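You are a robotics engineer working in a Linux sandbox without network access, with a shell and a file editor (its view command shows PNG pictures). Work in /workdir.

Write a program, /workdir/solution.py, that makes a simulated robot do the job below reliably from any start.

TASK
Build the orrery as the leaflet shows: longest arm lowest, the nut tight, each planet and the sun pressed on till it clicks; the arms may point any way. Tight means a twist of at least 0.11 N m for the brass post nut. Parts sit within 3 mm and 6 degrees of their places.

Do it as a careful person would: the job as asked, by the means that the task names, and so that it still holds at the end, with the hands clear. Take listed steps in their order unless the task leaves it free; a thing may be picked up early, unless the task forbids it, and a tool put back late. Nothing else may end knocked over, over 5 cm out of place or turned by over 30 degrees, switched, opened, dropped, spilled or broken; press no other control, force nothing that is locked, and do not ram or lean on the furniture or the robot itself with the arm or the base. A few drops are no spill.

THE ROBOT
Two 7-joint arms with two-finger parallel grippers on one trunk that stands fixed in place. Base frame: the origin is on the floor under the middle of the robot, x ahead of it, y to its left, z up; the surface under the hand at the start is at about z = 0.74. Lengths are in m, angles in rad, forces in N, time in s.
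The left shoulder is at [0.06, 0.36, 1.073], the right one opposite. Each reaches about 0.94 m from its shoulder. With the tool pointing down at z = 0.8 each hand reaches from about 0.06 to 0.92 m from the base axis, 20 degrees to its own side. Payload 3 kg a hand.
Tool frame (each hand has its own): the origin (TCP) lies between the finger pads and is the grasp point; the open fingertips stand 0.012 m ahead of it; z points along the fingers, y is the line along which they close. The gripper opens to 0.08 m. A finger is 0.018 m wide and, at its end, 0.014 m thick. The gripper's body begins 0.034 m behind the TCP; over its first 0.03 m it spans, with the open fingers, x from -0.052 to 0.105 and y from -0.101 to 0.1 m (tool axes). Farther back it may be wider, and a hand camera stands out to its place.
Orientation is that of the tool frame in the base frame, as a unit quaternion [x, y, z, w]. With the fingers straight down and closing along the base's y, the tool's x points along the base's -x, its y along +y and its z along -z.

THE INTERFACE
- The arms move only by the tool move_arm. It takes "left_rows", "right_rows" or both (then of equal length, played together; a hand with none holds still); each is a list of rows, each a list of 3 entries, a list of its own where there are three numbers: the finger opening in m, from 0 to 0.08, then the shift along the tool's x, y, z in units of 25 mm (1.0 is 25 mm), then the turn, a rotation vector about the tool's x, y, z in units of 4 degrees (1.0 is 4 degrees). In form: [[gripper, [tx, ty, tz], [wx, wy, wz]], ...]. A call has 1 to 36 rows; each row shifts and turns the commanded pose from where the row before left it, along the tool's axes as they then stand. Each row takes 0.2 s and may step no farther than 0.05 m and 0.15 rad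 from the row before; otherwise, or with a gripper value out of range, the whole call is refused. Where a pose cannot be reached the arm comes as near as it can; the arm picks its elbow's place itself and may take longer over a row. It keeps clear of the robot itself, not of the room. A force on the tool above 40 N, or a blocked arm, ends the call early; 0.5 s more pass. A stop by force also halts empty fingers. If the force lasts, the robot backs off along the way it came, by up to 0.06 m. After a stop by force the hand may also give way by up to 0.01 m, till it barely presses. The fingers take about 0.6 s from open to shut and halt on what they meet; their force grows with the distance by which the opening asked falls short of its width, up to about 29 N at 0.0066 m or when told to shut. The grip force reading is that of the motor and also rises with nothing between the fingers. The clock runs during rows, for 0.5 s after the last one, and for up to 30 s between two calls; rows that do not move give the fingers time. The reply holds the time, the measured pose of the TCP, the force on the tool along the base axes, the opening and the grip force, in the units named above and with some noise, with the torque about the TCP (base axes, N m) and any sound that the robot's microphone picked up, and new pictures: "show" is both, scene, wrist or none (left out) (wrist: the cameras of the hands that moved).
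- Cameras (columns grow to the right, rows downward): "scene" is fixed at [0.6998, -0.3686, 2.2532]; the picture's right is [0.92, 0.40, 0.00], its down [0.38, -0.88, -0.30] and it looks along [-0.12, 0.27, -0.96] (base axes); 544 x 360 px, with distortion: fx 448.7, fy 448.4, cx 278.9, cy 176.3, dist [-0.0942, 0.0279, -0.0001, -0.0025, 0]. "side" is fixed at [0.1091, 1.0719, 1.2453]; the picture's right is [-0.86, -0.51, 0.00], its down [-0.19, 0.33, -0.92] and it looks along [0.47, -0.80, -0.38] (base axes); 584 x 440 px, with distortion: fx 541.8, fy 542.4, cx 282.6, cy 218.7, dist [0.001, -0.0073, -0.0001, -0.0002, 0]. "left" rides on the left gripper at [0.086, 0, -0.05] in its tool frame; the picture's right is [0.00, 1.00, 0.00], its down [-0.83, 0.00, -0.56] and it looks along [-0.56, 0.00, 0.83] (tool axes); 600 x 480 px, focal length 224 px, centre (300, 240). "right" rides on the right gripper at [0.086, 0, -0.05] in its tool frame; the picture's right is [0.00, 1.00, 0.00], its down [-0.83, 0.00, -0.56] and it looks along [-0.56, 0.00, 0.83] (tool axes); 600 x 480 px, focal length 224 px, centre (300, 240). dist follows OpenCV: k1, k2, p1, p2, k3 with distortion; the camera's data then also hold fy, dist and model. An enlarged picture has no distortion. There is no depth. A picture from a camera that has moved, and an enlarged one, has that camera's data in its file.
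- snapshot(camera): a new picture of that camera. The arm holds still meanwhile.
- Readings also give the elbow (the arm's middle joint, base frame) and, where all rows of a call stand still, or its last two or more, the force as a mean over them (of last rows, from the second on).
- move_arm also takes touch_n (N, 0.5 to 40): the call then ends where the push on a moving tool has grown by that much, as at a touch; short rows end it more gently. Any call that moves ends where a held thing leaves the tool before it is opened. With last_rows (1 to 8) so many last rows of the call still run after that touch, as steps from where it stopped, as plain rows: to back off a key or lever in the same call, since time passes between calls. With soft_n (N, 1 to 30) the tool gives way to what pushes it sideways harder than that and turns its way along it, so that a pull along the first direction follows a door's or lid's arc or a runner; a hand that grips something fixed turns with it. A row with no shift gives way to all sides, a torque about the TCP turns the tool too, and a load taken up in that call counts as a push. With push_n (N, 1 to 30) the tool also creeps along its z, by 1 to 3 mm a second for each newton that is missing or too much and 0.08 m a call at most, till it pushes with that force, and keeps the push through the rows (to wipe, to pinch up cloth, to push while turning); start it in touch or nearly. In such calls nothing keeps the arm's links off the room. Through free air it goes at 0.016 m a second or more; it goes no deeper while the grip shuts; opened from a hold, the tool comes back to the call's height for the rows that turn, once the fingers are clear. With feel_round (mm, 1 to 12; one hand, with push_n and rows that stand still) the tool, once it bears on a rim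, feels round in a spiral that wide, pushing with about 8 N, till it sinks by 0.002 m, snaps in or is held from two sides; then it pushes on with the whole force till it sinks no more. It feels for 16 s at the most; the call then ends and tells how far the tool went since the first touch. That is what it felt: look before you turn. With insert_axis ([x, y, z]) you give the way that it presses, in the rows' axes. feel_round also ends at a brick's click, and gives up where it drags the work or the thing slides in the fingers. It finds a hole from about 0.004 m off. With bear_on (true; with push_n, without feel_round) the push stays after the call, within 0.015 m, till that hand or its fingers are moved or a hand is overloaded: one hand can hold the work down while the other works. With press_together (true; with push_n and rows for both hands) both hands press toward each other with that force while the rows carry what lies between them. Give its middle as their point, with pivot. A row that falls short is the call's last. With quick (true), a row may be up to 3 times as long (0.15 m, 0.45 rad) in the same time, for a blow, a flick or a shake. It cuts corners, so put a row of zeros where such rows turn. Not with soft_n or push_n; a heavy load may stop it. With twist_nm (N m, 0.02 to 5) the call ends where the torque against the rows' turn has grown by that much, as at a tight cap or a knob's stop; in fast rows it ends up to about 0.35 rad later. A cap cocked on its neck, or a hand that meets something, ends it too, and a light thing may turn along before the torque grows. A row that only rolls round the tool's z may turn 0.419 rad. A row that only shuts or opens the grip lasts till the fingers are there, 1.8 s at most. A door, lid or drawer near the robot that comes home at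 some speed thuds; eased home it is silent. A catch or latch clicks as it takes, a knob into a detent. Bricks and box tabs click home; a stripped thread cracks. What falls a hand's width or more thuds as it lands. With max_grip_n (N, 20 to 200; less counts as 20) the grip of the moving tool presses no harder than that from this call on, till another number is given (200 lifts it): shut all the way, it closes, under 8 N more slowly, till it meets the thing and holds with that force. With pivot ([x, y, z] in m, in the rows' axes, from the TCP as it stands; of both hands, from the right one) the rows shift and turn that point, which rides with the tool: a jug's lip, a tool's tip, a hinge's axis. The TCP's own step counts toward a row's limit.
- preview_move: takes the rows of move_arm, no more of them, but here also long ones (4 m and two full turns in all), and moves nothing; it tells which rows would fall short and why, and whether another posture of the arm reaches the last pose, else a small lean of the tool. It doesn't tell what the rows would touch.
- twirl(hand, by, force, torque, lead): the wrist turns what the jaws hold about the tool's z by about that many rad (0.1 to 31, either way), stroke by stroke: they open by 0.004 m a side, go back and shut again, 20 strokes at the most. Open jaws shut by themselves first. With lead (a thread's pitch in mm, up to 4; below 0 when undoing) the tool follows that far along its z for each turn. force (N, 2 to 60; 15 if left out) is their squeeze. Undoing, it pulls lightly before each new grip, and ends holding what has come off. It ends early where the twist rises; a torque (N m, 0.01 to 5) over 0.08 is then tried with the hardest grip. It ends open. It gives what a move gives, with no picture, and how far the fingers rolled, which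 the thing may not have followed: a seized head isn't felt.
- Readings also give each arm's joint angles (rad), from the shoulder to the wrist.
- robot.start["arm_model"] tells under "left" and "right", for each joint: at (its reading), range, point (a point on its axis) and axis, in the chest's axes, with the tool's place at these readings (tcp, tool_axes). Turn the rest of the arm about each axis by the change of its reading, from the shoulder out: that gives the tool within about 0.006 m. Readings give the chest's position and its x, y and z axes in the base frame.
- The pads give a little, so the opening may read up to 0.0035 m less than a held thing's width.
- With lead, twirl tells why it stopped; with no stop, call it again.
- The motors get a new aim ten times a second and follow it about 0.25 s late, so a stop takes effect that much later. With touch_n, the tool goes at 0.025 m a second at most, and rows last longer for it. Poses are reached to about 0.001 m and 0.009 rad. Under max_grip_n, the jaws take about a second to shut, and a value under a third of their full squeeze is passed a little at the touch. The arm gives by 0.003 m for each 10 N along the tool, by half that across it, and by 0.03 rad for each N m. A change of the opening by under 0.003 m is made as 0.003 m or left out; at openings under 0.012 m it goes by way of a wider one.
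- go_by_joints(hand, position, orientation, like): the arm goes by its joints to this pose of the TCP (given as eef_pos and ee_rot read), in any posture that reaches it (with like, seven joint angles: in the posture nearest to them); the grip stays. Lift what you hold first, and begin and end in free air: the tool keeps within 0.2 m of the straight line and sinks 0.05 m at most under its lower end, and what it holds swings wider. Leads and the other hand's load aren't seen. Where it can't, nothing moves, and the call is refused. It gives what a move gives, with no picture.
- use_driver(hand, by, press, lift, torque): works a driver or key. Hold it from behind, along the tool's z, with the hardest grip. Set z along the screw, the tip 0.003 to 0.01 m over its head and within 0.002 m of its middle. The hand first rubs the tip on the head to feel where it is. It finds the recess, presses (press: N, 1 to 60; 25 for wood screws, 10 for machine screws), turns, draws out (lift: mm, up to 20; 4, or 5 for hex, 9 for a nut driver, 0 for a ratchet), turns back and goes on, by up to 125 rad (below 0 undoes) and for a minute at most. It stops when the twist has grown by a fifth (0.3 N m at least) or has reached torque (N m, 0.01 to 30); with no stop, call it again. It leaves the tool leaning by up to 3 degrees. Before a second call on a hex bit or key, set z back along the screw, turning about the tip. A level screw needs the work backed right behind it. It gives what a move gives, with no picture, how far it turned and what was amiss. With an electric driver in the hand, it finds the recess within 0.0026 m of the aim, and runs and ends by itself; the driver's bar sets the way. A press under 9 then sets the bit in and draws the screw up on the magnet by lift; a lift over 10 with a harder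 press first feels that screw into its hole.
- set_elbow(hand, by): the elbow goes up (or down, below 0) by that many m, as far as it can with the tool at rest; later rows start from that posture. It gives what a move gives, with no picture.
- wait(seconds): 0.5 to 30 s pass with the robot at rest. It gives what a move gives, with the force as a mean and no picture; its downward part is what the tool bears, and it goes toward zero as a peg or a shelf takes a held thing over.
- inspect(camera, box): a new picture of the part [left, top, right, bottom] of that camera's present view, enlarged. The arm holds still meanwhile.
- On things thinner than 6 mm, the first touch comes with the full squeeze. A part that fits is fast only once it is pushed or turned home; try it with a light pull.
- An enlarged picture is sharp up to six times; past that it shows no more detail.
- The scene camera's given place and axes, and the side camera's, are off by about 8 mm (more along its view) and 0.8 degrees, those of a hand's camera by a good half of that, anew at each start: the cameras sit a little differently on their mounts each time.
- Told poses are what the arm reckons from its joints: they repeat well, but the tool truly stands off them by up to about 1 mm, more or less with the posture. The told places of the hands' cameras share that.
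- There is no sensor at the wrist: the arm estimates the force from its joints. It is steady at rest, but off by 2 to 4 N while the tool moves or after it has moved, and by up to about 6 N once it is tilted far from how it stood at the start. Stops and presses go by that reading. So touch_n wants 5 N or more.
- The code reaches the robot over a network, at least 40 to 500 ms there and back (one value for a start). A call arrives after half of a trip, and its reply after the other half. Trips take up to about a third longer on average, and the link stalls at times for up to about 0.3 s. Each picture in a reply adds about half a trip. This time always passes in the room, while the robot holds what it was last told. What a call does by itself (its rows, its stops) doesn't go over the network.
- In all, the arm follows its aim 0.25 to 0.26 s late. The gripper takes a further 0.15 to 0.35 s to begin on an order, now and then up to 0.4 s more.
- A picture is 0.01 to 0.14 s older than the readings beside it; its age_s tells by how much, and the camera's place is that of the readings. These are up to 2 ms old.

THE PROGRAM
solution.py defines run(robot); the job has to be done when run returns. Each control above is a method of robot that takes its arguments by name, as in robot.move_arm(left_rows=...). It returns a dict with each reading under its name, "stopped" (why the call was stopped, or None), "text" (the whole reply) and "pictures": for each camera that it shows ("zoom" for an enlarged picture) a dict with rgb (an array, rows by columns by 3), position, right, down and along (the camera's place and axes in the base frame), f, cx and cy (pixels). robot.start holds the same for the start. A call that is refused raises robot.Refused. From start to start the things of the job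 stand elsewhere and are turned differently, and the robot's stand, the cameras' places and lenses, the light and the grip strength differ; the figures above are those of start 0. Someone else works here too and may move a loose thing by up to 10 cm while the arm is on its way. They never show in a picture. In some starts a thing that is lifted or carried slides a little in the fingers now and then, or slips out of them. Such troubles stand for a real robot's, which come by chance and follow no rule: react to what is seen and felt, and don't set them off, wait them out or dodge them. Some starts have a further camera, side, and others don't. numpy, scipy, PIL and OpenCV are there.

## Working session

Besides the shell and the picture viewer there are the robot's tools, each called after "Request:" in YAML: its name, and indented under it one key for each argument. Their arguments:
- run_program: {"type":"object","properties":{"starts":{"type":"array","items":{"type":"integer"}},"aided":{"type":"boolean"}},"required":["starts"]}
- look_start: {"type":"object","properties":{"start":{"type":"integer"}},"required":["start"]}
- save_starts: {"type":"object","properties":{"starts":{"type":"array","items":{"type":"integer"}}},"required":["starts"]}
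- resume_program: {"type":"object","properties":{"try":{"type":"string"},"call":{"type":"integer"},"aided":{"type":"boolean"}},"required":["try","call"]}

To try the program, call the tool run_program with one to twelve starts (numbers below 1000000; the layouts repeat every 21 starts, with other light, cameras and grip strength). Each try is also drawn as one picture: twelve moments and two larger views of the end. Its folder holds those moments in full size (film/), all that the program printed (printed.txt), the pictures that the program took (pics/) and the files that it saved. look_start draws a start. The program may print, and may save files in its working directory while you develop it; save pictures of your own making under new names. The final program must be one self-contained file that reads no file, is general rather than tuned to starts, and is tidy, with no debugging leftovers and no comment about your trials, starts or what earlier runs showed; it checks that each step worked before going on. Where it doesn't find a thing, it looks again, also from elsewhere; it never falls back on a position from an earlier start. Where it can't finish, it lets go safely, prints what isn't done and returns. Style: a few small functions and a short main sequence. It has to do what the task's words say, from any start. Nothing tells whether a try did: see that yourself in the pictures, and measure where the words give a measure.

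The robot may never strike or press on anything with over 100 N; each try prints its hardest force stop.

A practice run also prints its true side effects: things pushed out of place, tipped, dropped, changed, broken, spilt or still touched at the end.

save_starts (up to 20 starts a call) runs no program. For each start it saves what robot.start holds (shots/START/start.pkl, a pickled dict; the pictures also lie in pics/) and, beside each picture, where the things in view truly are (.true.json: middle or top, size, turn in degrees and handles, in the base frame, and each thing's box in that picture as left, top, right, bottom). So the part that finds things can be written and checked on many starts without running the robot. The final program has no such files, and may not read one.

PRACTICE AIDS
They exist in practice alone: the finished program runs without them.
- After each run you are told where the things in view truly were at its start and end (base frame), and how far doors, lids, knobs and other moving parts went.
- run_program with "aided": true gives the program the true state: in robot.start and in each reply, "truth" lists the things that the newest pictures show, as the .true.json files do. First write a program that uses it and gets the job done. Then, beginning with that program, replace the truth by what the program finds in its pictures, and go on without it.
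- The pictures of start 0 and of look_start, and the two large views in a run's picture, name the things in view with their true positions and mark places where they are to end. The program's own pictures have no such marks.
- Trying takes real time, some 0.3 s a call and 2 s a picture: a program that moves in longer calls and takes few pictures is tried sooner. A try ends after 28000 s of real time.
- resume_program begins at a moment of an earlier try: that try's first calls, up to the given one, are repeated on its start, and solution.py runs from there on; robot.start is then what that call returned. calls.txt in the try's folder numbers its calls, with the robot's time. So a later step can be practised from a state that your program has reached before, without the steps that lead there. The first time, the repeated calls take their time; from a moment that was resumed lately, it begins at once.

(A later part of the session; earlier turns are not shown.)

```bash
cd /workdir && cat src/20_view.py src/30_hand.py
```

```text
# ---------------------------------------------------------------- pictures

class View:
    """A picture of a point with its camera, and the parts of the robot that may hide something in it."""

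    def __init__(self, picture, hand, point):
        self.rgb, self.hand, self.point = picture["rgb"], hand, point
        self.blinds = hand.body()[1:] + hand.other.body()
        u, _, vt = np.linalg.svd(np.column_stack([picture[k] for k in ("right", "down", "along")]))
        self.told = pose(picture["position"], u @ vt)
        self.tool = self.told @ inv(pose(CAMERA_AT, CAMERA_AXES))
        self.f, self.scale = picture["f"], picture["f"] / max((point - place(self.told)) @ axis(self.told), 0.05)
        self.centre = np.array([picture["cx"], picture["cy"]]) - 0.5
        self.remount(hand.mount)

    def remount(self, mount):
        """Corrects the camera's told pose by a shift and a turn in its own axes."""
        camera = self.told @ pose(mount[:3], turn(mount[3:]))
        self.eye, self.axes = place(camera), axes(camera)
        return self

    @cached_property
    def tone(self):
        return np.sqrt(cv2.GaussianBlur(self.rgb.astype(np.float32), (0, 0), 0.7) + 4)

    @cached_property
    def shades(self):
        """For each pixel the three figures of COLOURS."""
        red, green, blue = np.moveaxis(np.log(cv2.GaussianBlur(self.rgb.astype(np.float32), (0, 0), 0.8) + 2), 2, 0)
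        a, b, light = red - green - self.hand.cast[0], blue - green - self.hand.cast[1], (red + green + blue) / 3
        ground = np.any([np.hypot(a - COLOURS[k][0], b - COLOURS[k][1]) < 0.045 for k in ("table", "wood")], 0)
        return np.dstack([a, b, light - np.median(light[ground | (ground.mean() < 0.05)])]).astype(np.float32)

    def likeness(self, colours):
        """How like one of the colours each pixel is, from 0 to 1; a paler or deeper shade still counts."""
        total = 0
        for a, b, light, spread in (COLOURS[name] for name in colours.split()):
            depth, (x, y) = np.hypot(a, b), unit(np.array([a + 1e-6, b]))
            scales = np.array([[0.012 + 0.21 * depth], [0.02 + 0.06 * depth], [spread]])
            matrix = np.array([[x, y, 0, -depth], [-y, x, 0, 0], [0, 0, 1, -light]]) / scales
            total += np.exp(-0.5 * (cv2.transform(self.shades, matrix) ** 2).sum(2))
        return np.minimum(total, 1)

    def uncovered(self, things):
        """1 for the pixels that none of the things takes up; the robot counts only before the picture's point."""
        mask, far = np.ones(self.rgb.shape[:2], np.float32), norm(self.point - self.eye) + 0.01
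        for thing in things:
            for solid in thing.solids:
                points = carried(thing.pose, np.concatenate(solid.edges(carried(inv(thing.pose), self.eye))))
                points = points[(points - self.eye) @ self.axes[:, 2] > 0.035]
                if len(points) and (thing not in self.blinds or norm(points - self.eye, axis=1).min() < far):
                    hull = cv2.convexHull(np.round(self.pixel(points)).astype(np.int32))
                    cv2.fillConvexPoly(mask, hull, 0)
        return cv2.erode(mask, np.ones((5, 5)))

    def pixel(self, points):
        v = (points - self.eye) @ self.axes
        return self.centre + self.f * v[..., :2] / np.maximum(v[..., 2:], 1e-3)

    def ray(self, pixels):
        d = (np.asarray(pixels, float) - self.centre) / self.f
        return unit(np.concatenate([d, np.ones_like(d[..., :1])], -1) @ self.axes.T)

    def on_level(self, pixels, z):
        d = self.ray(pixels)
        return self.eye + d * (z - self.eye[2]) / d[..., 2:]

    def inside(self, pixels, margin=3):
        return ((pixels > margin) & (pixels < np.array(self.rgb.shape[1::-1]) - 1 - margin)).all(-1)


def sample(image, pixels):
    """The image's values at the pixels, 0 outside it."""
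    count = pixels.size // 2
    rows = np.resize(pixels.astype(np.float32), (count // 256 + 1, 256, 2))
    values = cv2.remap(image, rows, None, cv2.INTER_LINEAR).reshape((-1,) + image.shape[2:])
    return values[:count].reshape(pixels.shape[:-1] + image.shape[2:])


def soften(image, sigma):
    shrink = max(1, int(sigma / 3))
    small = cv2.resize(image, None, fx=1 / shrink, fy=1 / shrink, interpolation=cv2.INTER_AREA)
    return cv2.resize(cv2.GaussianBlur(small, (0, 0), sigma / shrink), image.shape[::-1])


def edge_profiles(view, curve, reach, bright_line=False):
    """Looks across a curve: its pixels, its normals, the steps along these and how strong an edge each step shows."""
    pixels = view.pixel(curve)
    along = unit(np.gradient(pixels, axis=0) + 1e-9)
    across = along[:, ::-1] * [1, -1]
    steps = np.arange(-reach - 2, reach + 2.1, 0.5)
    probes = pixels[:, None] + steps[:, None] * across[:, None]
    tones = sum(sample(view.tone, probes + k * along[:, None]) for k in (-1.5, 0, 1.5)) / 3
    if bright_line:
        return pixels, across, steps[4:-4], (2 * tones[:, 4:-4] - tones[:, :-8] - tones[:, 8:])[..., :2].sum(-1)
    return pixels, across, steps[2:-2], norm(tones[:, 4:] - tones[:, :-4], axis=-1)


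def nearest_edges(view, curve, reach, bright_line):
    """The edges that lie best beside a curve: their pixels, their normals and their strengths."""
    pixels, across, steps, strength = edge_profiles(view, curve, reach, bright_line)
    before, here, after = strength[:, :-2], strength[:, 1:-1], strength[:, 2:]
    peaks = here * ((here >= before) & (here > after)) * np.exp(-0.5 * (steps[1:-1] / reach) ** 2)
    best = np.arange(len(pixels)), peaks.argmax(1)
    a, b, c = before[best], here[best], after[best]
    offset = steps[1:-1][best[1]] + 0.25 * np.clip((a - c) / np.minimum(a - 2 * b + c, -1e-6), -1, 1)
    return pixels + offset[:, None] * across, across, np.clip(peaks[best] - 0.2, 0, 1)


def fit_edges(model, guess, spread, reaches, bright_lines=0):
    """Fits model(x), rows of view, curve and weight, to the edges; gives x and the share of matched points."""
    guess, z = np.array(guess, float), np.zeros(len(guess))
    for reach in reaches:
        curves = model(guess + z * spread)
        found = [nearest_edges(view, curve, reach, k < bright_lines) for k, (view, curve, _) in enumerate(curves)]
        edges, normals, strengths = (np.concatenate(column) for column in zip(*found))
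        weights = np.concatenate([weight * view.inside(view.pixel(curve), reach + 4) for view, curve, weight in curves])

        def misses(z):
            pixels = np.concatenate([view.pixel(curve) for view, curve, _ in model(guess + z * spread)])
            return ((pixels - edges) * normals).sum(1)

        miss, step = misses(z), np.zeros(len(z))
        slope = np.column_stack([(misses(z + e * 1e-3) - miss) / 1e-3 for e in np.eye(len(z))])
        for k in range(8):
            left = miss + slope @ step
            w = weights * strengths / (1 + (left / max(0.5, 0.5 * reach * 0.7 ** k)) ** 2)
            step -= np.linalg.solve(slope.T @ (slope * w[:, None]) + np.eye(len(z)), slope.T @ (w * left) + z + step)
        z = z + step
    return guess + z * spread, float(np.average(np.minimum(2 * strengths, 1) * (abs(left) < 1.3), weights=weights + 1e-9))


# ---------------------------------------------------------------- the hands

class Linkage:
    """The joints of one arm; postures come in stacks, one to a row."""

    def __init__(self, start, side):
        model = start["arm_model"][side]
        chest, frame = np.array(start["chest position"]), np.array(start["chest axes"])
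        self.zero, self.limits = np.array(model["at"]), np.array(model["range"]).T
        self.points = chest + np.array(model["point"] + [model["tcp"]]) @ frame
        self.axes = unit(np.array(model["axis"]) @ frame)
        self.tool = (np.array(model["tool_axes"]) @ frame).T
        self.sense = -np.sign(self.axes[0, 2])

    def forward(self, q):
        """The joints' points and axes, and the tool's pose."""
        R, points, pivots = np.eye(3)[None], [np.tile(self.points[0], (len(q), 1))], []
        for k, step in enumerate(turn((q - self.zero).T[..., None] * self.axes[:, None])):
            R = R @ step
            pivots.append(R @ self.axes[k])
            points.append(points[-1] + R @ (self.points[k + 1] - self.points[k]))
        return np.stack(points[:7], 1), np.stack(pivots, 1), pose(points[7], R @ self.tool)

    def solve(self, poses):
        """Postures with the elbow upright for these poses, and how far they stay off the joints' ends."""
        bearing = np.radians(heading(place(poses) - 0.2 * axis(poses) - self.points[0]))
        twist = np.arctan2(-poses[:, 1, 0] - poses[:, 0, 1], poses[:, 1, 1] - poses[:, 0, 0])
        q = np.tile([0, 0, 0, 2.0, 0, 1.1, 0], (len(poses), 1))
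        q[:, 0], q[:, 6] = -self.sense * bearing, self.sense * (twist - bearing)
        for _ in range(20):
            points, pivots, now = self.forward(q)
            miss = np.hstack([place(poses) - place(now), 0.2 * rotvec(axes(poses @ inv(now)))])
            slope = np.concatenate([np.cross(pivots, place(now)[:, None] - points), 0.2 * pivots], 2)
            slope[:, 2] = 0
            step = np.linalg.solve(slope @ slope.transpose(0, 2, 1) + 1e-4 * np.eye(7), slope @ miss[..., None])[..., 0]
            q = q + step / np.maximum(1, abs(step).max(1, keepdims=True) / 0.4)
        middle = self.limits.mean(0)
        q = (q - middle + np.pi) % (2 * np.pi) - np.pi + middle
        room = np.column_stack([q - self.limits[0], self.limits[1] - q, q[:, 3] - 0.6, 2.0 - abs(q[:, 4])]).min(1)
        return q, np.where(norm(miss, axis=1) < 0.001, room, -1)

    def beads(self, q):
        """Balls round the links from the upper arm to the wrist, and the tool's pose."""
        points, pivots, T = self.forward(q)
        shoulder, bend, elbow, wrist = points.transpose(1, 0, 2)[1:5]
        back, side = self.sense * pivots[:, 4], -self.sense * pivots[:, 5]
        balls = [((shoulder + bend) / 2, 0.08), (bend, 0.09), (elbow, 0.11), (wrist + 0.38 * back, 0.09),
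                 (wrist + 0.29 * back, 0.07), (wrist + 0.21 * back + 0.02 * side, 0.07),
                 (wrist + 0.11 * back + 0.07 * side, 0.055), (wrist + 0.07 * side, 0.07), (wrist, 0.068)]
        balls += [(place(T) - depth * axis(T), 0.06) for depth in (0.19, 0.25)]
        return np.stack([np.column_stack([centre, np.full(len(q), r)]) for centre, r in balls], 1), T


class Hand:
    """One arm with its gripper and its camera."""

    def __init__(self, robot, side, world):
        self.robot, self.side, self.world = robot, side, world
        self.sign = 1 if side == "left" else -1
        self.linkage = Linkage(robot.start, side)
        self.home = pose([0.34, 0.38 * self.sign, 1.12], tool(0))
        self.mount, self.cast = np.zeros(6), np.zeros(2)
        self.other = self.held = self.grasp = None
        self.read(robot.start)
        self.aim, self.opening = self.pose, min(self.width, 0.08)
        self.parked = self.body(self.linkage.solve(self.home[None])[0][0])

    def read(self, reply):
        self.pose = pose(reply[self.side + "_eef_pos"], Rotation.from_quat(reply[self.side + "_ee_rot"]).as_matrix())
        self.width = reply[self.side + "_gripper_width"]
        self.joints = np.array(reply[self.side + "_joint angles"])
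        self.force = np.array(reply[self.side + "_contact_force"])
        if self.held:
            self.held.pose = self.pose @ self.grasp

    def call(self, control, **arguments):
        """Works one of the robot's controls for this hand; tells why it stopped early, if it did."""
        try:
            reply = getattr(self.robot, control)(**arguments)
        except self.robot.Refused as refusal:
            self.aim = self.pose
            raise NoWay(f"the {self.side} arm: {refusal}") from None
        self.world.told += reply["text"]
        for hand in (self, self.other):
            hand.read(reply)
        if reply["stopped"] or norm(place(self.aim) - place(self.pose)) > 0.02:
            self.aim = self.pose
        for hand in (self, self.other):
            if hand.held and (hand.width < 0.002 or hand is self and "left the tool" in (reply["stopped"] or "")):
                part, hand.held, hand.opening = hand.held, None, 0.03
                raise Dropped(f"the {part.name} has left the fingers")
        return reply["stopped"]

    def body(self, q=None, opening=None):
        """The arm and its gripper as things to keep clear of."""
        beads, T = self.linkage.beads((self.joints if q is None else q)[None])
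        base = [ball(self.linkage.points[0] - depth * UP, 0.1) for depth in (0, 0.12, 0.24)]
        return [Thing("arm", "robot", [ball(b[:3], b[3]) for b in beads[0]] + base, np.eye(4)),
                gripper(round(1000 * (self.width if opening is None else opening))).at(T[0])]

    def obstacles(self):
        return [thing for thing in self.world.things() if thing is not self.held] + self.other.body()

    def check(self, poses, opening, things, load=None):
        """Postures for these poses, and by how much each is clear of the things; -1 where it is out of reach."""
        beads = gripper(round(1000 * opening)).beads
        gaps = clearance(beads_at(poses, beads if load is None else np.vstack([beads, load])), things)
        q, free = np.zeros((len(poses), 7)), np.flatnonzero(gaps > 0)
        if len(free):
            q[free], room = self.linkage.solve(poses[free])
            links = clearance(self.linkage.beads(q[free])[0], things)
            gaps[free] = np.where(room > 0.06, np.minimum.reduce([gaps[free], links, room / 20]), -1)
        return q, gaps

    def check_way(self, goals, way, opening, things, least):
        """Like check, but for the whole straight way from each goal back to goal + way; only those over least count."""
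        q, gaps = self.check(goals, opening, things)
        for part in np.linspace(1, 0, int(norm(way, axis=-1).max() / 0.018) + 2)[:-1]:
            left = np.flatnonzero(gaps > least)
            if len(left):
                gaps[left] = np.minimum(gaps[left], self.check(shifted(goals, part * way)[left], opening, things)[1])
        return q, gaps

    def load(self):
        return beads_at(self.grasp, self.held.beads) if self.held else None

    def gaps(self, postures, things):
        """How far the arm with its load stays from each thing in these postures; and the tool's poses."""
        links, poses = self.linkage.beads(postures)
        beads = gripper(round(1000 * self.width)).beads
        beads = beads_at(poses, np.vstack([beads, self.load()]) if self.held else beads)
        return np.minimum(clearances(beads, things), clearances(links, things)), poses

    def stops(self, goal):
        """Poses to go by, the present one and the goal first, with their postures and costs."""
        steps = [rise * UP for rise in (0.04, 0.09, 0.15, 0.23, 0.32)]
        steps += [0.07 * toward(a) + rise * UP for a in range(0, 360, 60) for rise in (0.01, 0.16)]
        half = pose((place(self.pose) + place(goal)) / 2 * [0.85, 1, 0] + 1.08 * UP, tool(-20 * self.sign))
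        stops = np.array([self.pose, goal, half, self.home] + [shifted(end, step) for end in (self.pose, goal) for step in steps])
        q, room = self.linkage.solve(stops)
        q[0], room[0] = self.joints, 1
        return stops, q, np.where(room > 0.03, [0, 0, 0.5, 0.5] + [0.2 + 8 * norm(step[:2]) for step in steps] * 2, np.inf)

    def route(self, goal, barred):
        """The shortest way to the goal that keeps clear, by more the farther from both ends; as poses with postures."""
        things, (stops, q, costs) = self.obstacles(), self.stops(goal)
        at_ends = np.minimum(self.gaps(q[:2], things)[0], 0.004)

        def clear(postures):
            gaps, poses = self.gaps(postures, things)
            gone = norm(carried(poses, CAMERA_AT * [[0], [1]]) - carried(stops[:2], CAMERA_AT * [[0], [1]])[:, None], axis=-1).max(-1)
            return (gaps > np.minimum((at_ends[..., None] + 0.15 * gone).min(1), 0.018) - 0.001).all(0)

        apart, passed = abs(q[:, None] - q).max(2), set()
        costs = np.where(clear(q), costs, np.inf) + 0.3 * apart + 3 * norm(place(stops)[:, None] - place(stops), axis=2) + 0.01
        for start, end in barred:
            costs[np.ix_(abs(q - start).max(1) < 0.4, abs(q - end).max(1) < 0.4)] = np.inf
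        for _ in range(250):
            before, way = dijkstra(costs, indices=0, return_predecessors=True)[1], [1]
            if before[1] < 0:
                break
            while way[0]:
                way.insert(0, before[way[0]])
            for a, b in zip(way, way[1:]):
                if (a, b) not in passed and not clear(np.linspace(q[a], q[b], int(apart[a, b] / 0.04) + 3)).all():
                    costs[a, b] = np.inf
                    break
                passed.add((a, b))
            else:
                return zip(stops[way[1:]], q[way[1:]])
        raise NoWay(f"the {self.side} hand finds no clear way to {np.round(place(goal), 3)}")

    def swing_to(self, goal, q):
        """Goes by the joints, in two legs where the tool would stray far from the straight line."""
        poses = self.linkage.forward(np.linspace(self.joints, q, 21))[2]
        way = place(poses)
        if way[:, 2].min() < way[[0, -1], 2].min() - 0.03 or norm(way - np.linspace(way[0], way[-1], 21), axis=1).max() > 0.15:
            self.swing_to(poses[10], (self.joints + q) / 2)
            return self.swing_to(goal, q)
        self.aim = goal
        stopped = self.call("go_by_joints", hand=self.side, position=place(goal).tolist(), like=q.tolist(),
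                            orientation=Rotation.from_matrix(axes(goal)).as_quat().tolist())
        if stopped:
            raise Failed(f"the {self.side} arm was stopped: {stopped}")

    def travel(self, goal):
        """Goes through free air to the goal; by another way where the robot refuses a leg."""
        barred = []
        for _ in range(4):
            way = self.route(goal, barred)
            try:
                for stop, q in way:
                    self.swing_to(stop, q)
                return
            except NoWay:
                barred.append((self.joints, q))
        raise NoWay(f"the {self.side} arm does not go to {np.round(place(goal), 3)}")

    def travel_to_one(self, poses, margin):
        """Goes to the first of these poses that is clear by the margin and that it can get to."""
        for goal in poses[self.check(poses, self.width, self.obstacles(), self.load())[1] > margin][:5]:
            with suppress(NoWay):
                return self.travel(goal)
        raise NoWay(f"the {self.side} hand finds no room near {np.round(place(poses[0]), 3)}")

    def park(self):
        """Gets out of the other hand's way: to its home, or with a part in the fingers to low over its tray."""
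        spot = place(self.world.props[self.sign < 0].pose) + [0.03, 0.05 * self.sign, 0] if self.held else place(self.home)
        if not self.held and norm(place(self.pose) - spot) > 0.02:
            self.travel(self.home)
        if self.held and norm((place(self.pose) - spot)[:2]) > 0.02:
            heights, turned = grid(np.arange(0.07, 0.36, 0.04), [0, 45, -45, 90, -90, 180])
            self.travel_to_one(pose(spot + heights[:, None] * UP, spin(turned) @ axes(self.pose)), 0.018)

    def play(self, poses, **options):
        """Goes through the poses, in the steps that the robot resolves; tells why it stopped early, if it did."""
        rows = []
        for T in poses:
            step = inv(self.aim) @ T
            shift, twist = np.round(place(step), 4), 2 * np.round(rotvec(axes(step)) / 2, 4)
            rows.append([self.opening, (shift / 0.025).tolist(), (twist / np.radians(4)).tolist()])
            self.aim = self.aim @ pose(shift, turn(twist))
        return self.call("move_arm", **{self.side + "_rows": rows}, **options)

    def move(self, goal, speed=0.1, **options):
        """A short straight move."""
        way, twist = place(goal) - place(self.aim), rotvec(axes(goal @ inv(self.aim)))
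        n = min(36, int(max(norm(way) / (0.2 * speed), norm(twist) / 0.06)) + 1)
        parts = np.arange(1, n + 1)[:, None] / n
        return self.play(pose(place(self.aim) + parts * way, turn(parts * twist) @ axes(self.aim)), **options)

    def grip(self, opening):
        self.opening = float(np.clip(opening, 0, 0.08))
        self.play([self.aim] * 2)

    def let_go(self):
        """Opens a little and draws the fingers back."""
        self.held = None
        self.grip(max(self.width + RELEASE + 0.002, ROD_OPENING))
        self.move(shifted(self.aim, -RETREAT * axis(self.aim)), 0.06)

    def look(self, point, span):
        """A picture, enlarged so that it shows about that span round the point."""
        v = carried(inv(self.pose @ pose(CAMERA_AT, CAMERA_AXES) @ pose(self.mount[:3])), point)
        half = np.array([300, 240]) * np.clip(223.5 * span * norm(v) / v[2] ** 2 / 480, 1 / 6, 1)
        middle = np.clip([300, 240] + 223.5 * v[:2] / v[2], half, [600, 480] - half)
        box = [int(round(b)) for b in (*(middle - half), *(middle + half))]
        return View(self.robot.inspect(camera=self.side, box=box)["pictures"]["zoom"], self, point)

    def face(self, point, elevation, distance, yaw=None, unlike=None, besides=()):
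        """Brings the camera to a clear view of the point: about as wished, or well apart from the eye unlike."""
        yaws, elevations, distances, raised = grid(YAWS, np.arange(90, 0, -10), distance * np.array([1, 1.25, 1.6]), [0, 14, 28])
        R = tool(yaws, 55.8 - elevations + raised)
        eyes = point - distances[:, None] * (spin(yaws) @ spin(elevations, [0, 1, 0]))[..., 0]
        poses = pose(eyes - R @ CAMERA_AT, R)
        costs = abs(elevations - elevation) / 15 + 5 * (distances / distance - 1) + abs(raised - 14) / 40
        costs += norm(rotvec(axes(poses @ inv(self.pose))), axis=1) / 2 + norm(place(poses) - place(self.pose), axis=1)
        costs += self.world.jitter(len(costs))
        if yaw is not None:
            costs += angle(toward(yaws), toward(yaw)) / 15
        if unlike is not None:
            costs += np.maximum(abs(angle(eyes - point, unlike - point) - 90) - 25, 0) / 8
        things = self.obstacles() + list(besides)
        for batch in np.array_split(np.argsort(costs)[:1200], 12):
            batch = batch[self.check(poses[batch], self.width, things, self.load())[1] > 0.018]
            for k in batch[in_sight(eyes[batch], point, [t for t in things if t.kind != "unseen"], 0.028)][:3]:
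                with suppress(NoWay):
                    return self.travel(poses[k])
        raise NoWay(f"the {self.side} camera finds no clear view of {np.round(point, 3)}")
```

```bash
cd /workdir && cat src/40_calib.py src/45_finding.py
```

```text
# ---------------------------------------------------------------- the cameras' mounts

def dial_rings(view, centre):
    return [(view, circle(centre, UP, radius), 1) for radius in DIAL_RINGS]


def find_dial(view, guess, reach):
    """The dial's middle as one picture shows it within reach of the guess, and how well its gold rings match."""
    glow, best = view.tone[..., :2].sum(-1), guess
    glow = np.minimum(soften(glow, 0.0011 * view.scale) - soften(glow, 0.003 * view.scale), 0.7)
    for across, ups in ((np.arange(-reach, reach, 0.002), [0]), (np.arange(-0.012, 0.0121, 0.001), np.arange(-0.012, 0.0121, 0.003))):
        shifts, rings = np.column_stack(grid(across, across, ups)), np.concatenate([curve for _, curve, _ in dial_rings(view, best)])
        best = best + shifts[sample(glow, view.pixel(rings + shifts[:, None])).mean(1).argmax()]
    centre, match = fit_edges(lambda x: dial_rings(view, x), best, 0.003, (4, 3, 2), 2)
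    return centre, match * view.inside(view.pixel(rings)).mean()


def pad_edges(view, width):
    """The edges of the finger pads that the hand's own camera sees."""
    x, back, tip, edges = 0.0086, -0.0054, 0.0099, []
    for side in (1, -1):
        near, far, rim = side * (width / 2 + np.array([0.002, 0.0075, 0.0092]))
        edges += [([x, rim, back + 0.001], [x, rim, tip - 0.001]), ([x, near, tip], [x, far, tip]),
                  ([-x, near, back], [-x, far, back])]
    return [(view, carried(view.tool, np.linspace(*ends, 16)), 1) for ends in edges]


def calibrate(hand, stand):
    """Finds how the hand's camera sits on its mount, from the dial and from its own fingers."""
    dial, seen, fingers = carried(stand.pose, DIAL_HEIGHT * UP), [], []
    hand.other.park()
    for yaw, elevation in ((60, 70), (0, 60), (-60, 45), (-110, 70), (-165, 80), (-30, 80), (-90, 55), (30, 55)):
        if len(seen) < 5:
            hand.face(dial, elevation, 0.29, yaw * hand.sign)
            view = hand.look(dial, 0.24)
            centre, match = find_dial(view, dial, 0.04)
            seen += [(view, centre)] * (match > 0.6)
    if len(seen) < 4:
        raise Failed("the stand's dial is not in view")
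    for opening in (0.02, 0.07):
        hand.grip(opening)
        fingers.append((hand.look(place(hand.pose), opening + 0.05), hand.width))

    def rings(x):
        return [ring for view, _ in seen for ring in dial_rings(view.remount(x[:6]), x[6:])]

    def rings_and_pads(x):
        return rings(x) + [edge for view, width in fingers for edge in pad_edges(view.remount(x[:6]), width)]

    equations = np.vstack([np.hstack([-axes(view.told), np.eye(3)[:, :2]]) for view, _ in seen])
    x = np.linalg.lstsq(equations, np.concatenate([centre - dial[2] * UP for _, centre in seen]), rcond=None)[0]
    spread = np.array([0.005] * 3 + [0.01] * 3 + [0.003] * 2 + [0.0003])
    x, _ = fit_edges(rings, [*x[:3], 0, 0, 0, *x[3:], dial[2]], spread, (6, 4, 3), 2 * len(seen))
    x, match = fit_edges(rings_and_pads, x, spread, (16, 10, 6, 3, 2), 2 * len(seen))
    if match < 0.7:
        raise Failed(f"the {hand.side} camera could not be calibrated")
    hand.mount, stand.pose = x[:6], pose([*x[6:8], TABLE_Z])


# ---------------------------------------------------------------- finding things in pictures

class Evidence:
    """What some pictures show of a thing's colours, where no known thing covers them."""

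    def __init__(self, thing, views, known=()):
        self.views, self.masks = views, [view.uncovered([*view.blinds, *known]) for view in views]
        self.probes = [(*solid.probes(), solid.colour) for solid in thing.solids if solid.colour]
        self.maps = [[[soften(like, blur * view.scale) for _, blur in spots]
                      for view, mask in zip(views, self.masks) for like in [mask * view.likeness(colours)]]
                     for spots, _, colours in self.probes]

    def score(self, poses, count=None):
        """How well the colours of the thing's solids, or of its first ones, show at each pose.

        As glare can wash a colour out, a picture that shows it counts more than one that does not."""
        scores = []
        for (spots, _, _), maps in zip(self.probes[:count], self.maps):
            inner, outer = (carried(poses, points) for points, _ in spots)
            shown, seen = 0, 0.25
            for view, mask, (here, around) in zip(self.views, self.masks, maps):
                pixels = view.pixel(inner)
                stands_out = sample(here, pixels) - sample(around, view.pixel(outer))
                weight = sample(mask, pixels) * (1 + 3 * np.maximum(stands_out, 0))
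                shown, seen = shown + weight * stands_out, seen + weight
            scores.append(np.sqrt(np.maximum((shown / seen).mean(1) + 0.02, 0)))
        return np.average(scores, 0, [weight for _, weight, _ in self.probes[:count]])

    def climb(self, poses, about, shift, twist):
        """Shakes each pose about a point of the thing, ever less, and keeps the best; gives them best first."""
        random = np.random.default_rng(0)
        for size in (1, 1, 0.6, 0.6, 0.35, 0.35, 0.2, 0.1):
            x = random.normal(size=(len(poses), 150, 6)) * np.repeat([shift, np.radians(twist)], 3) * size
            x[:, 0], x[:, 1:75, :3] = 0, 0
            trials = nudged(poses[:, None], x * random.integers(0, 2, x.shape), about)
            scores = self.score(trials.reshape(-1, 4, 4)).reshape(len(poses), -1)
            poses = trials[np.arange(len(poses)), scores.argmax(1)]
        return poses[np.argsort(-scores.max(1))]


@dataclass
class Patch:
    """The piece of a thing within the span round a point of it; the spread, in mm and degrees, tells how sure its pose is."""
    thing: Thing
    about: np.ndarray
    span: float = 1.0
    spread: tuple = (3, 3, 3, 5, 5, 5)

    def outline(self, view, others):
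        """Its edges in the thing's frame, with weights for what shows of them."""
        T, curves = self.thing.pose, []
        for curve in (c for solid in self.thing.solids for c in solid.edges(carried(inv(T), view.eye))):
            pixels = view.pixel(carried(T, curve))
            weight = np.minimum(norm(np.gradient(pixels, axis=0), axis=1) / 3, 1) * view.inside(pixels)
            curves.append((curve, weight * (norm(curve - self.about, axis=1) < self.span)))
        points, weights = (np.concatenate(column) for column in zip(*curves))
        some = np.flatnonzero(weights)
        if len(some):
            weights[some] *= in_sight(view.eye, carried(T, points[some]), [self.thing, *view.blinds, *others])
        parts = np.split(weights, np.cumsum([len(curve) for curve, _ in curves])[:-1])
        return [(curve, weight) for (curve, _), weight in zip(curves, parts) if weight.any()]


def locate(patch, views, others):
    """The patch's pose after the shift that brings most of its outline onto edges, be they faint or strong."""
    T, steps = patch.thing.pose, np.linspace(-2, 2, 21)
    units = np.column_stack(grid(steps, steps, steps))
    shifts, middle = units * patch.spread[:3] / 1000 @ axes(T).T, carried(T, patch.about)
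    scores = -0.01 * (units ** 2).sum(1)
    for view in views:
        moves, curves = view.pixel(middle + shifts) - view.pixel(middle), patch.outline(view, others)
        reach, table = int(abs(moves).max()) + 2, 0
        moved = np.column_stack(grid(*[np.arange(-reach, reach + 1)] * 2))[:, ::-1]
        for curve, weight in curves:
            _, across, offsets, strength = edge_profiles(view, carried(T, curve), 1.5 * reach)
            index = np.round(2 * (moved @ across.T - offsets[0])).astype(int)
            table += np.tanh(strength)[np.arange(len(curve)), index] @ weight / (20 + sum(w.sum() for _, w in curves))
        if curves:
            table = table.reshape(2 * reach + 1, -1).astype(np.float32)
            scores += sample(np.maximum(table, cv2.dilate(table, np.ones((5, 5))) - 0.03), moves + reach)
    return shifted(T, shifts[scores.argmax()])


def register(patch, views, others):
    """Finds the patch in the first of two pictures, and shifts the second camera till it shows it in the same place."""
    patch.thing.pose = locate(patch, views, others)
    first, second = (locate(patch, [view], others) for view in views)
    miss, ray = place(second) - place(first), unit(carried(first, patch.about) - views[1].eye)
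    patch.thing.pose, views[1].eye = first, views[1].eye - miss + (miss @ ray) * ray
    (patch.thing.pose,), match = refine([patch], views, others, 0.0005, play=0.001)
    return match


def refine(patches, views, others=(), slack=0.002, play=None):
    """The poses at which the patches' edges, looked for within the slack, fit the pictures; and the share that matches.

    Each later camera may shift a little to agree with the first; given more play for that, it stays shifted."""
    curves = [(k, view, *edge) for k, patch in enumerate(patches) for view in views for edge in patch.outline(view, others)]
    if not curves:
        return [patch.thing.pose for patch in patches], 0.0
    _, *later = dict.fromkeys(view for _, view, _, _ in curves)

    def poses(x):
        return [nudged(patch.thing.pose, x[6 * k:6 * k + 6], patch.about) for k, patch in enumerate(patches)]

    def shifts(x):
        return dict(zip(later, x[6 * len(patches):].reshape(-1, 3)))

    def model(x):
        T, shift = poses(x), shifts(x)
        return [(view, carried(T[k], curve) - shift.get(view, 0), weight) for k, view, curve, weight in curves]

    units = [np.repeat([0.001, 0 if patch.thing.kind == "sun" else np.radians(1)], 3) for patch in patches]
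    spread = np.append(np.multiply(units, [patch.spread for patch in patches]), [play or 0.0004] * 3 * len(later))
    reaches = np.round(np.geomspace(np.clip(slack * max(view.scale for view in views), 4, 24), 2, 4))
    x, match = fit_edges(model, 0 * spread, spread, reaches)
    for view, shift in shifts(x).items():
        view.eye = view.eye + shift * bool(play)
    return poses(x), match


def rests(thing):
    """The ways in which the thing can lie, each with the height of its origin."""
    if thing.kind == "arm":
        leans = spin([0, 88, -88], [1, 0, 0])
    elif thing.kind == "planet":
        r = thing.solids[0].half[0]
        leans = spin([0, 51, 122] if thing.name == "saturn" else [4 + np.degrees(np.arccos(r / (r + PEG_LENGTH)))], [0, 1, 0])
    else:
        leans = spin([0, 90] if thing.kind == "nut" else [0], [0, 1, 0])
    return [(R, (thing.beads[:, 3] - thing.beads[:, :3] @ R[2]).max()) for R in leans]


def peaks(points, values, count, apart):
    """Where the values are highest, no two nearer than apart."""
    values, found = values.copy(), []
    while len(found) < count and values.max() > -1:
        found.append(values.argmax())
        values[norm((points - points[found[-1]]).reshape(len(points), -1), axis=1) < apart] = -1
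    return found


def polish(thing, views, evidence, about, others):
    """The thing's pose fitted to the edges, and its mark, up to about 1."""
    T = thing.pose
    for slack in (0.002, 0.001):
        (T,), match = refine([Patch(thing.at(T), about)], views, others, slack)
    return T, 0.5 * match + 0.7 * evidence.score(T[None])[0]


def best_fit(thing, views, evidence, seeds, about, others):
    """Works groups of seed poses up by colours, then by edges; gives the winner and its mark."""
    ends = np.array([thing.solids[0].centre, thing.solids[-1].centre])
    seeds = [group[peaks(carried(group, ends) * [[1], [0.3]], evidence.score(group), 12 // len(seeds), 0.012)] for group in seeds]
    twist = 0 if thing.kind == "sun" else 9
    poses = [*evidence.climb(np.concatenate(seeds), about, 0.003, twist)[:5], *[T for group in seeds for T in group[:2]]]
    return max((polish(thing.at(T), views, evidence, about, others) for T in poses), key=lambda fit: fit[1])


def search(world, thing, views, low, high):
    """The likeliest pose of a thing that lies between two corners, and its mark."""
    known = world.covers(thing)
    evidence, anchor = Evidence(thing, views, known), thing.solids[0].centre
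    ground, seeds = np.column_stack(grid(*[np.arange(a, b, 0.004) for a, b in zip(low[:2], high[:2])], [0])), []
    ground[:, 2] = world.floor(ground)
    for R, height in rests(thing):
        spots = ground + (height + R[2] @ anchor) * UP
        values = np.where(thing.allows(spots), evidence.score(pose(spots - R @ anchor, R), 1), -1)
        turns = spin(np.arange(0, 360, 2 if thing.kind == "arm" else 15)) @ R
        seeds.append(pose(spots[peaks(spots, values, 40, 0.014)][:, None] - turns @ anchor, turns).reshape(-1, 4, 4))
    seeds += [] if thing.pose is None else [thing.pose[None]]
    return best_fit(thing, views, evidence, seeds, anchor, known)


def find_peg(planet, views, others):
    """The planet's pose, turned about its middle till its peg lies on the brass that the pictures show beside it."""
    ball = Thing(planet.name, "ball", planet.solids[:1], planet.pose)
    centre, radius = place(locate(Patch(ball, np.zeros(3), spread=(2, 2, 2)), views, others)), ball.solids[0].half[0]
    k = np.arange(20000)
    ways = toward(137.508 * k) * np.sqrt(1 - (k[:, None] / 1e4 - 1) ** 2) + (k[:, None] / 1e4 - 1) * UP
    points = centre - ways[:, None] * (radius + np.append(np.linspace(0.001, PEG_LENGTH - 0.001, 8), PEG_LENGTH + 0.0015))[:, None]
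    scores = -angle(ways, axis(planet.pose)) / 150
    for view in views:
        brass = (soften(view.likeness(BRASS), 0.0009 * view.scale) - 0.35) * view.uncovered([*view.blinds, *others])
        beside = norm(np.cross(unit(points - view.eye), centre - view.eye), axis=-1) > planet.bounds.half[0] + 0.0005
        scores += (sample(brass, view.pixel(points)) * beside) @ np.append(np.ones(8), -2)
    print("peg", round(scores.max(), 1), round(angle(ways[scores.argmax()], axis(planet.pose)), 1), np.round(1000 * (centre - place(planet.pose)), 1))
    turned = planet.at(pose(centre, swing(axis(planet.pose), ways[scores.argmax()]) @ axes(planet.pose)))
    tip = -(radius + PEG_LENGTH) * UP
    miss = carried(locate(Patch(turned, tip, PEG_LENGTH, (0.7, 0.7, 0.7)), views, others), tip) - centre
    return pose(centre, swing(axis(planet.pose), -unit(miss)) @ axes(planet.pose))


def find_hole(sun, view):
    """The sun's pose if the picture shows its hole, the one sharp rim on its smooth face; else None."""
    (T,), _ = refine([Patch(sun, np.zeros(3))], [view], slack=0.005)
    across = np.column_stack(grid(*[np.arange(-64, 65)] * 2, [0]))
    poses = pose(place(T), swing(-UP, unit(view.eye - place(T))) @ turn(np.radians(across[norm(across, axis=1) < 64])))
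    light = view.tone.sum(-1)
    sharp = np.tanh(norm(np.gradient(soften(light, 0.0003 * view.scale)), axis=0) * view.scale / 8000)
    rim, around = (sample(sharp, view.pixel(carried(poses, circle(-SUN_FLAT * UP, UP, r)))).mean(1) for r in (0.0031, 0.006))
    print("hole", round((rim - around).max(), 2))
    return poses[(rim - 0.3 * around).argmax()] if (rim - around).max() > 0.3 else None


def search_prop(thing, views, low, high):
    """The pose of a wide thing that stands about square to the table's edge between two corners, if it shows."""
    evidence = Evidence(thing, views)
    x, y, turned = grid(*[np.arange(a, b, 0.01) for a, b in zip(low, high)], np.arange(-12, 13, 3))
    poses = pose(np.column_stack([x, y, TABLE_Z + 0 * x]), spin(turned))
    for _ in range(2):
        scores = evidence.score(poses)
        x, y, turned = grid(*[np.arange(-0.006, 0.0061, 0.001)] * 2, np.arange(-2, 2.1, 0.5))
        best, poses = poses[scores.argmax()], poses[scores.argmax()] @ pose(np.column_stack([x, y, 0 * x]), spin(turned))
    return best if scores.max() > 0.27 else None
```

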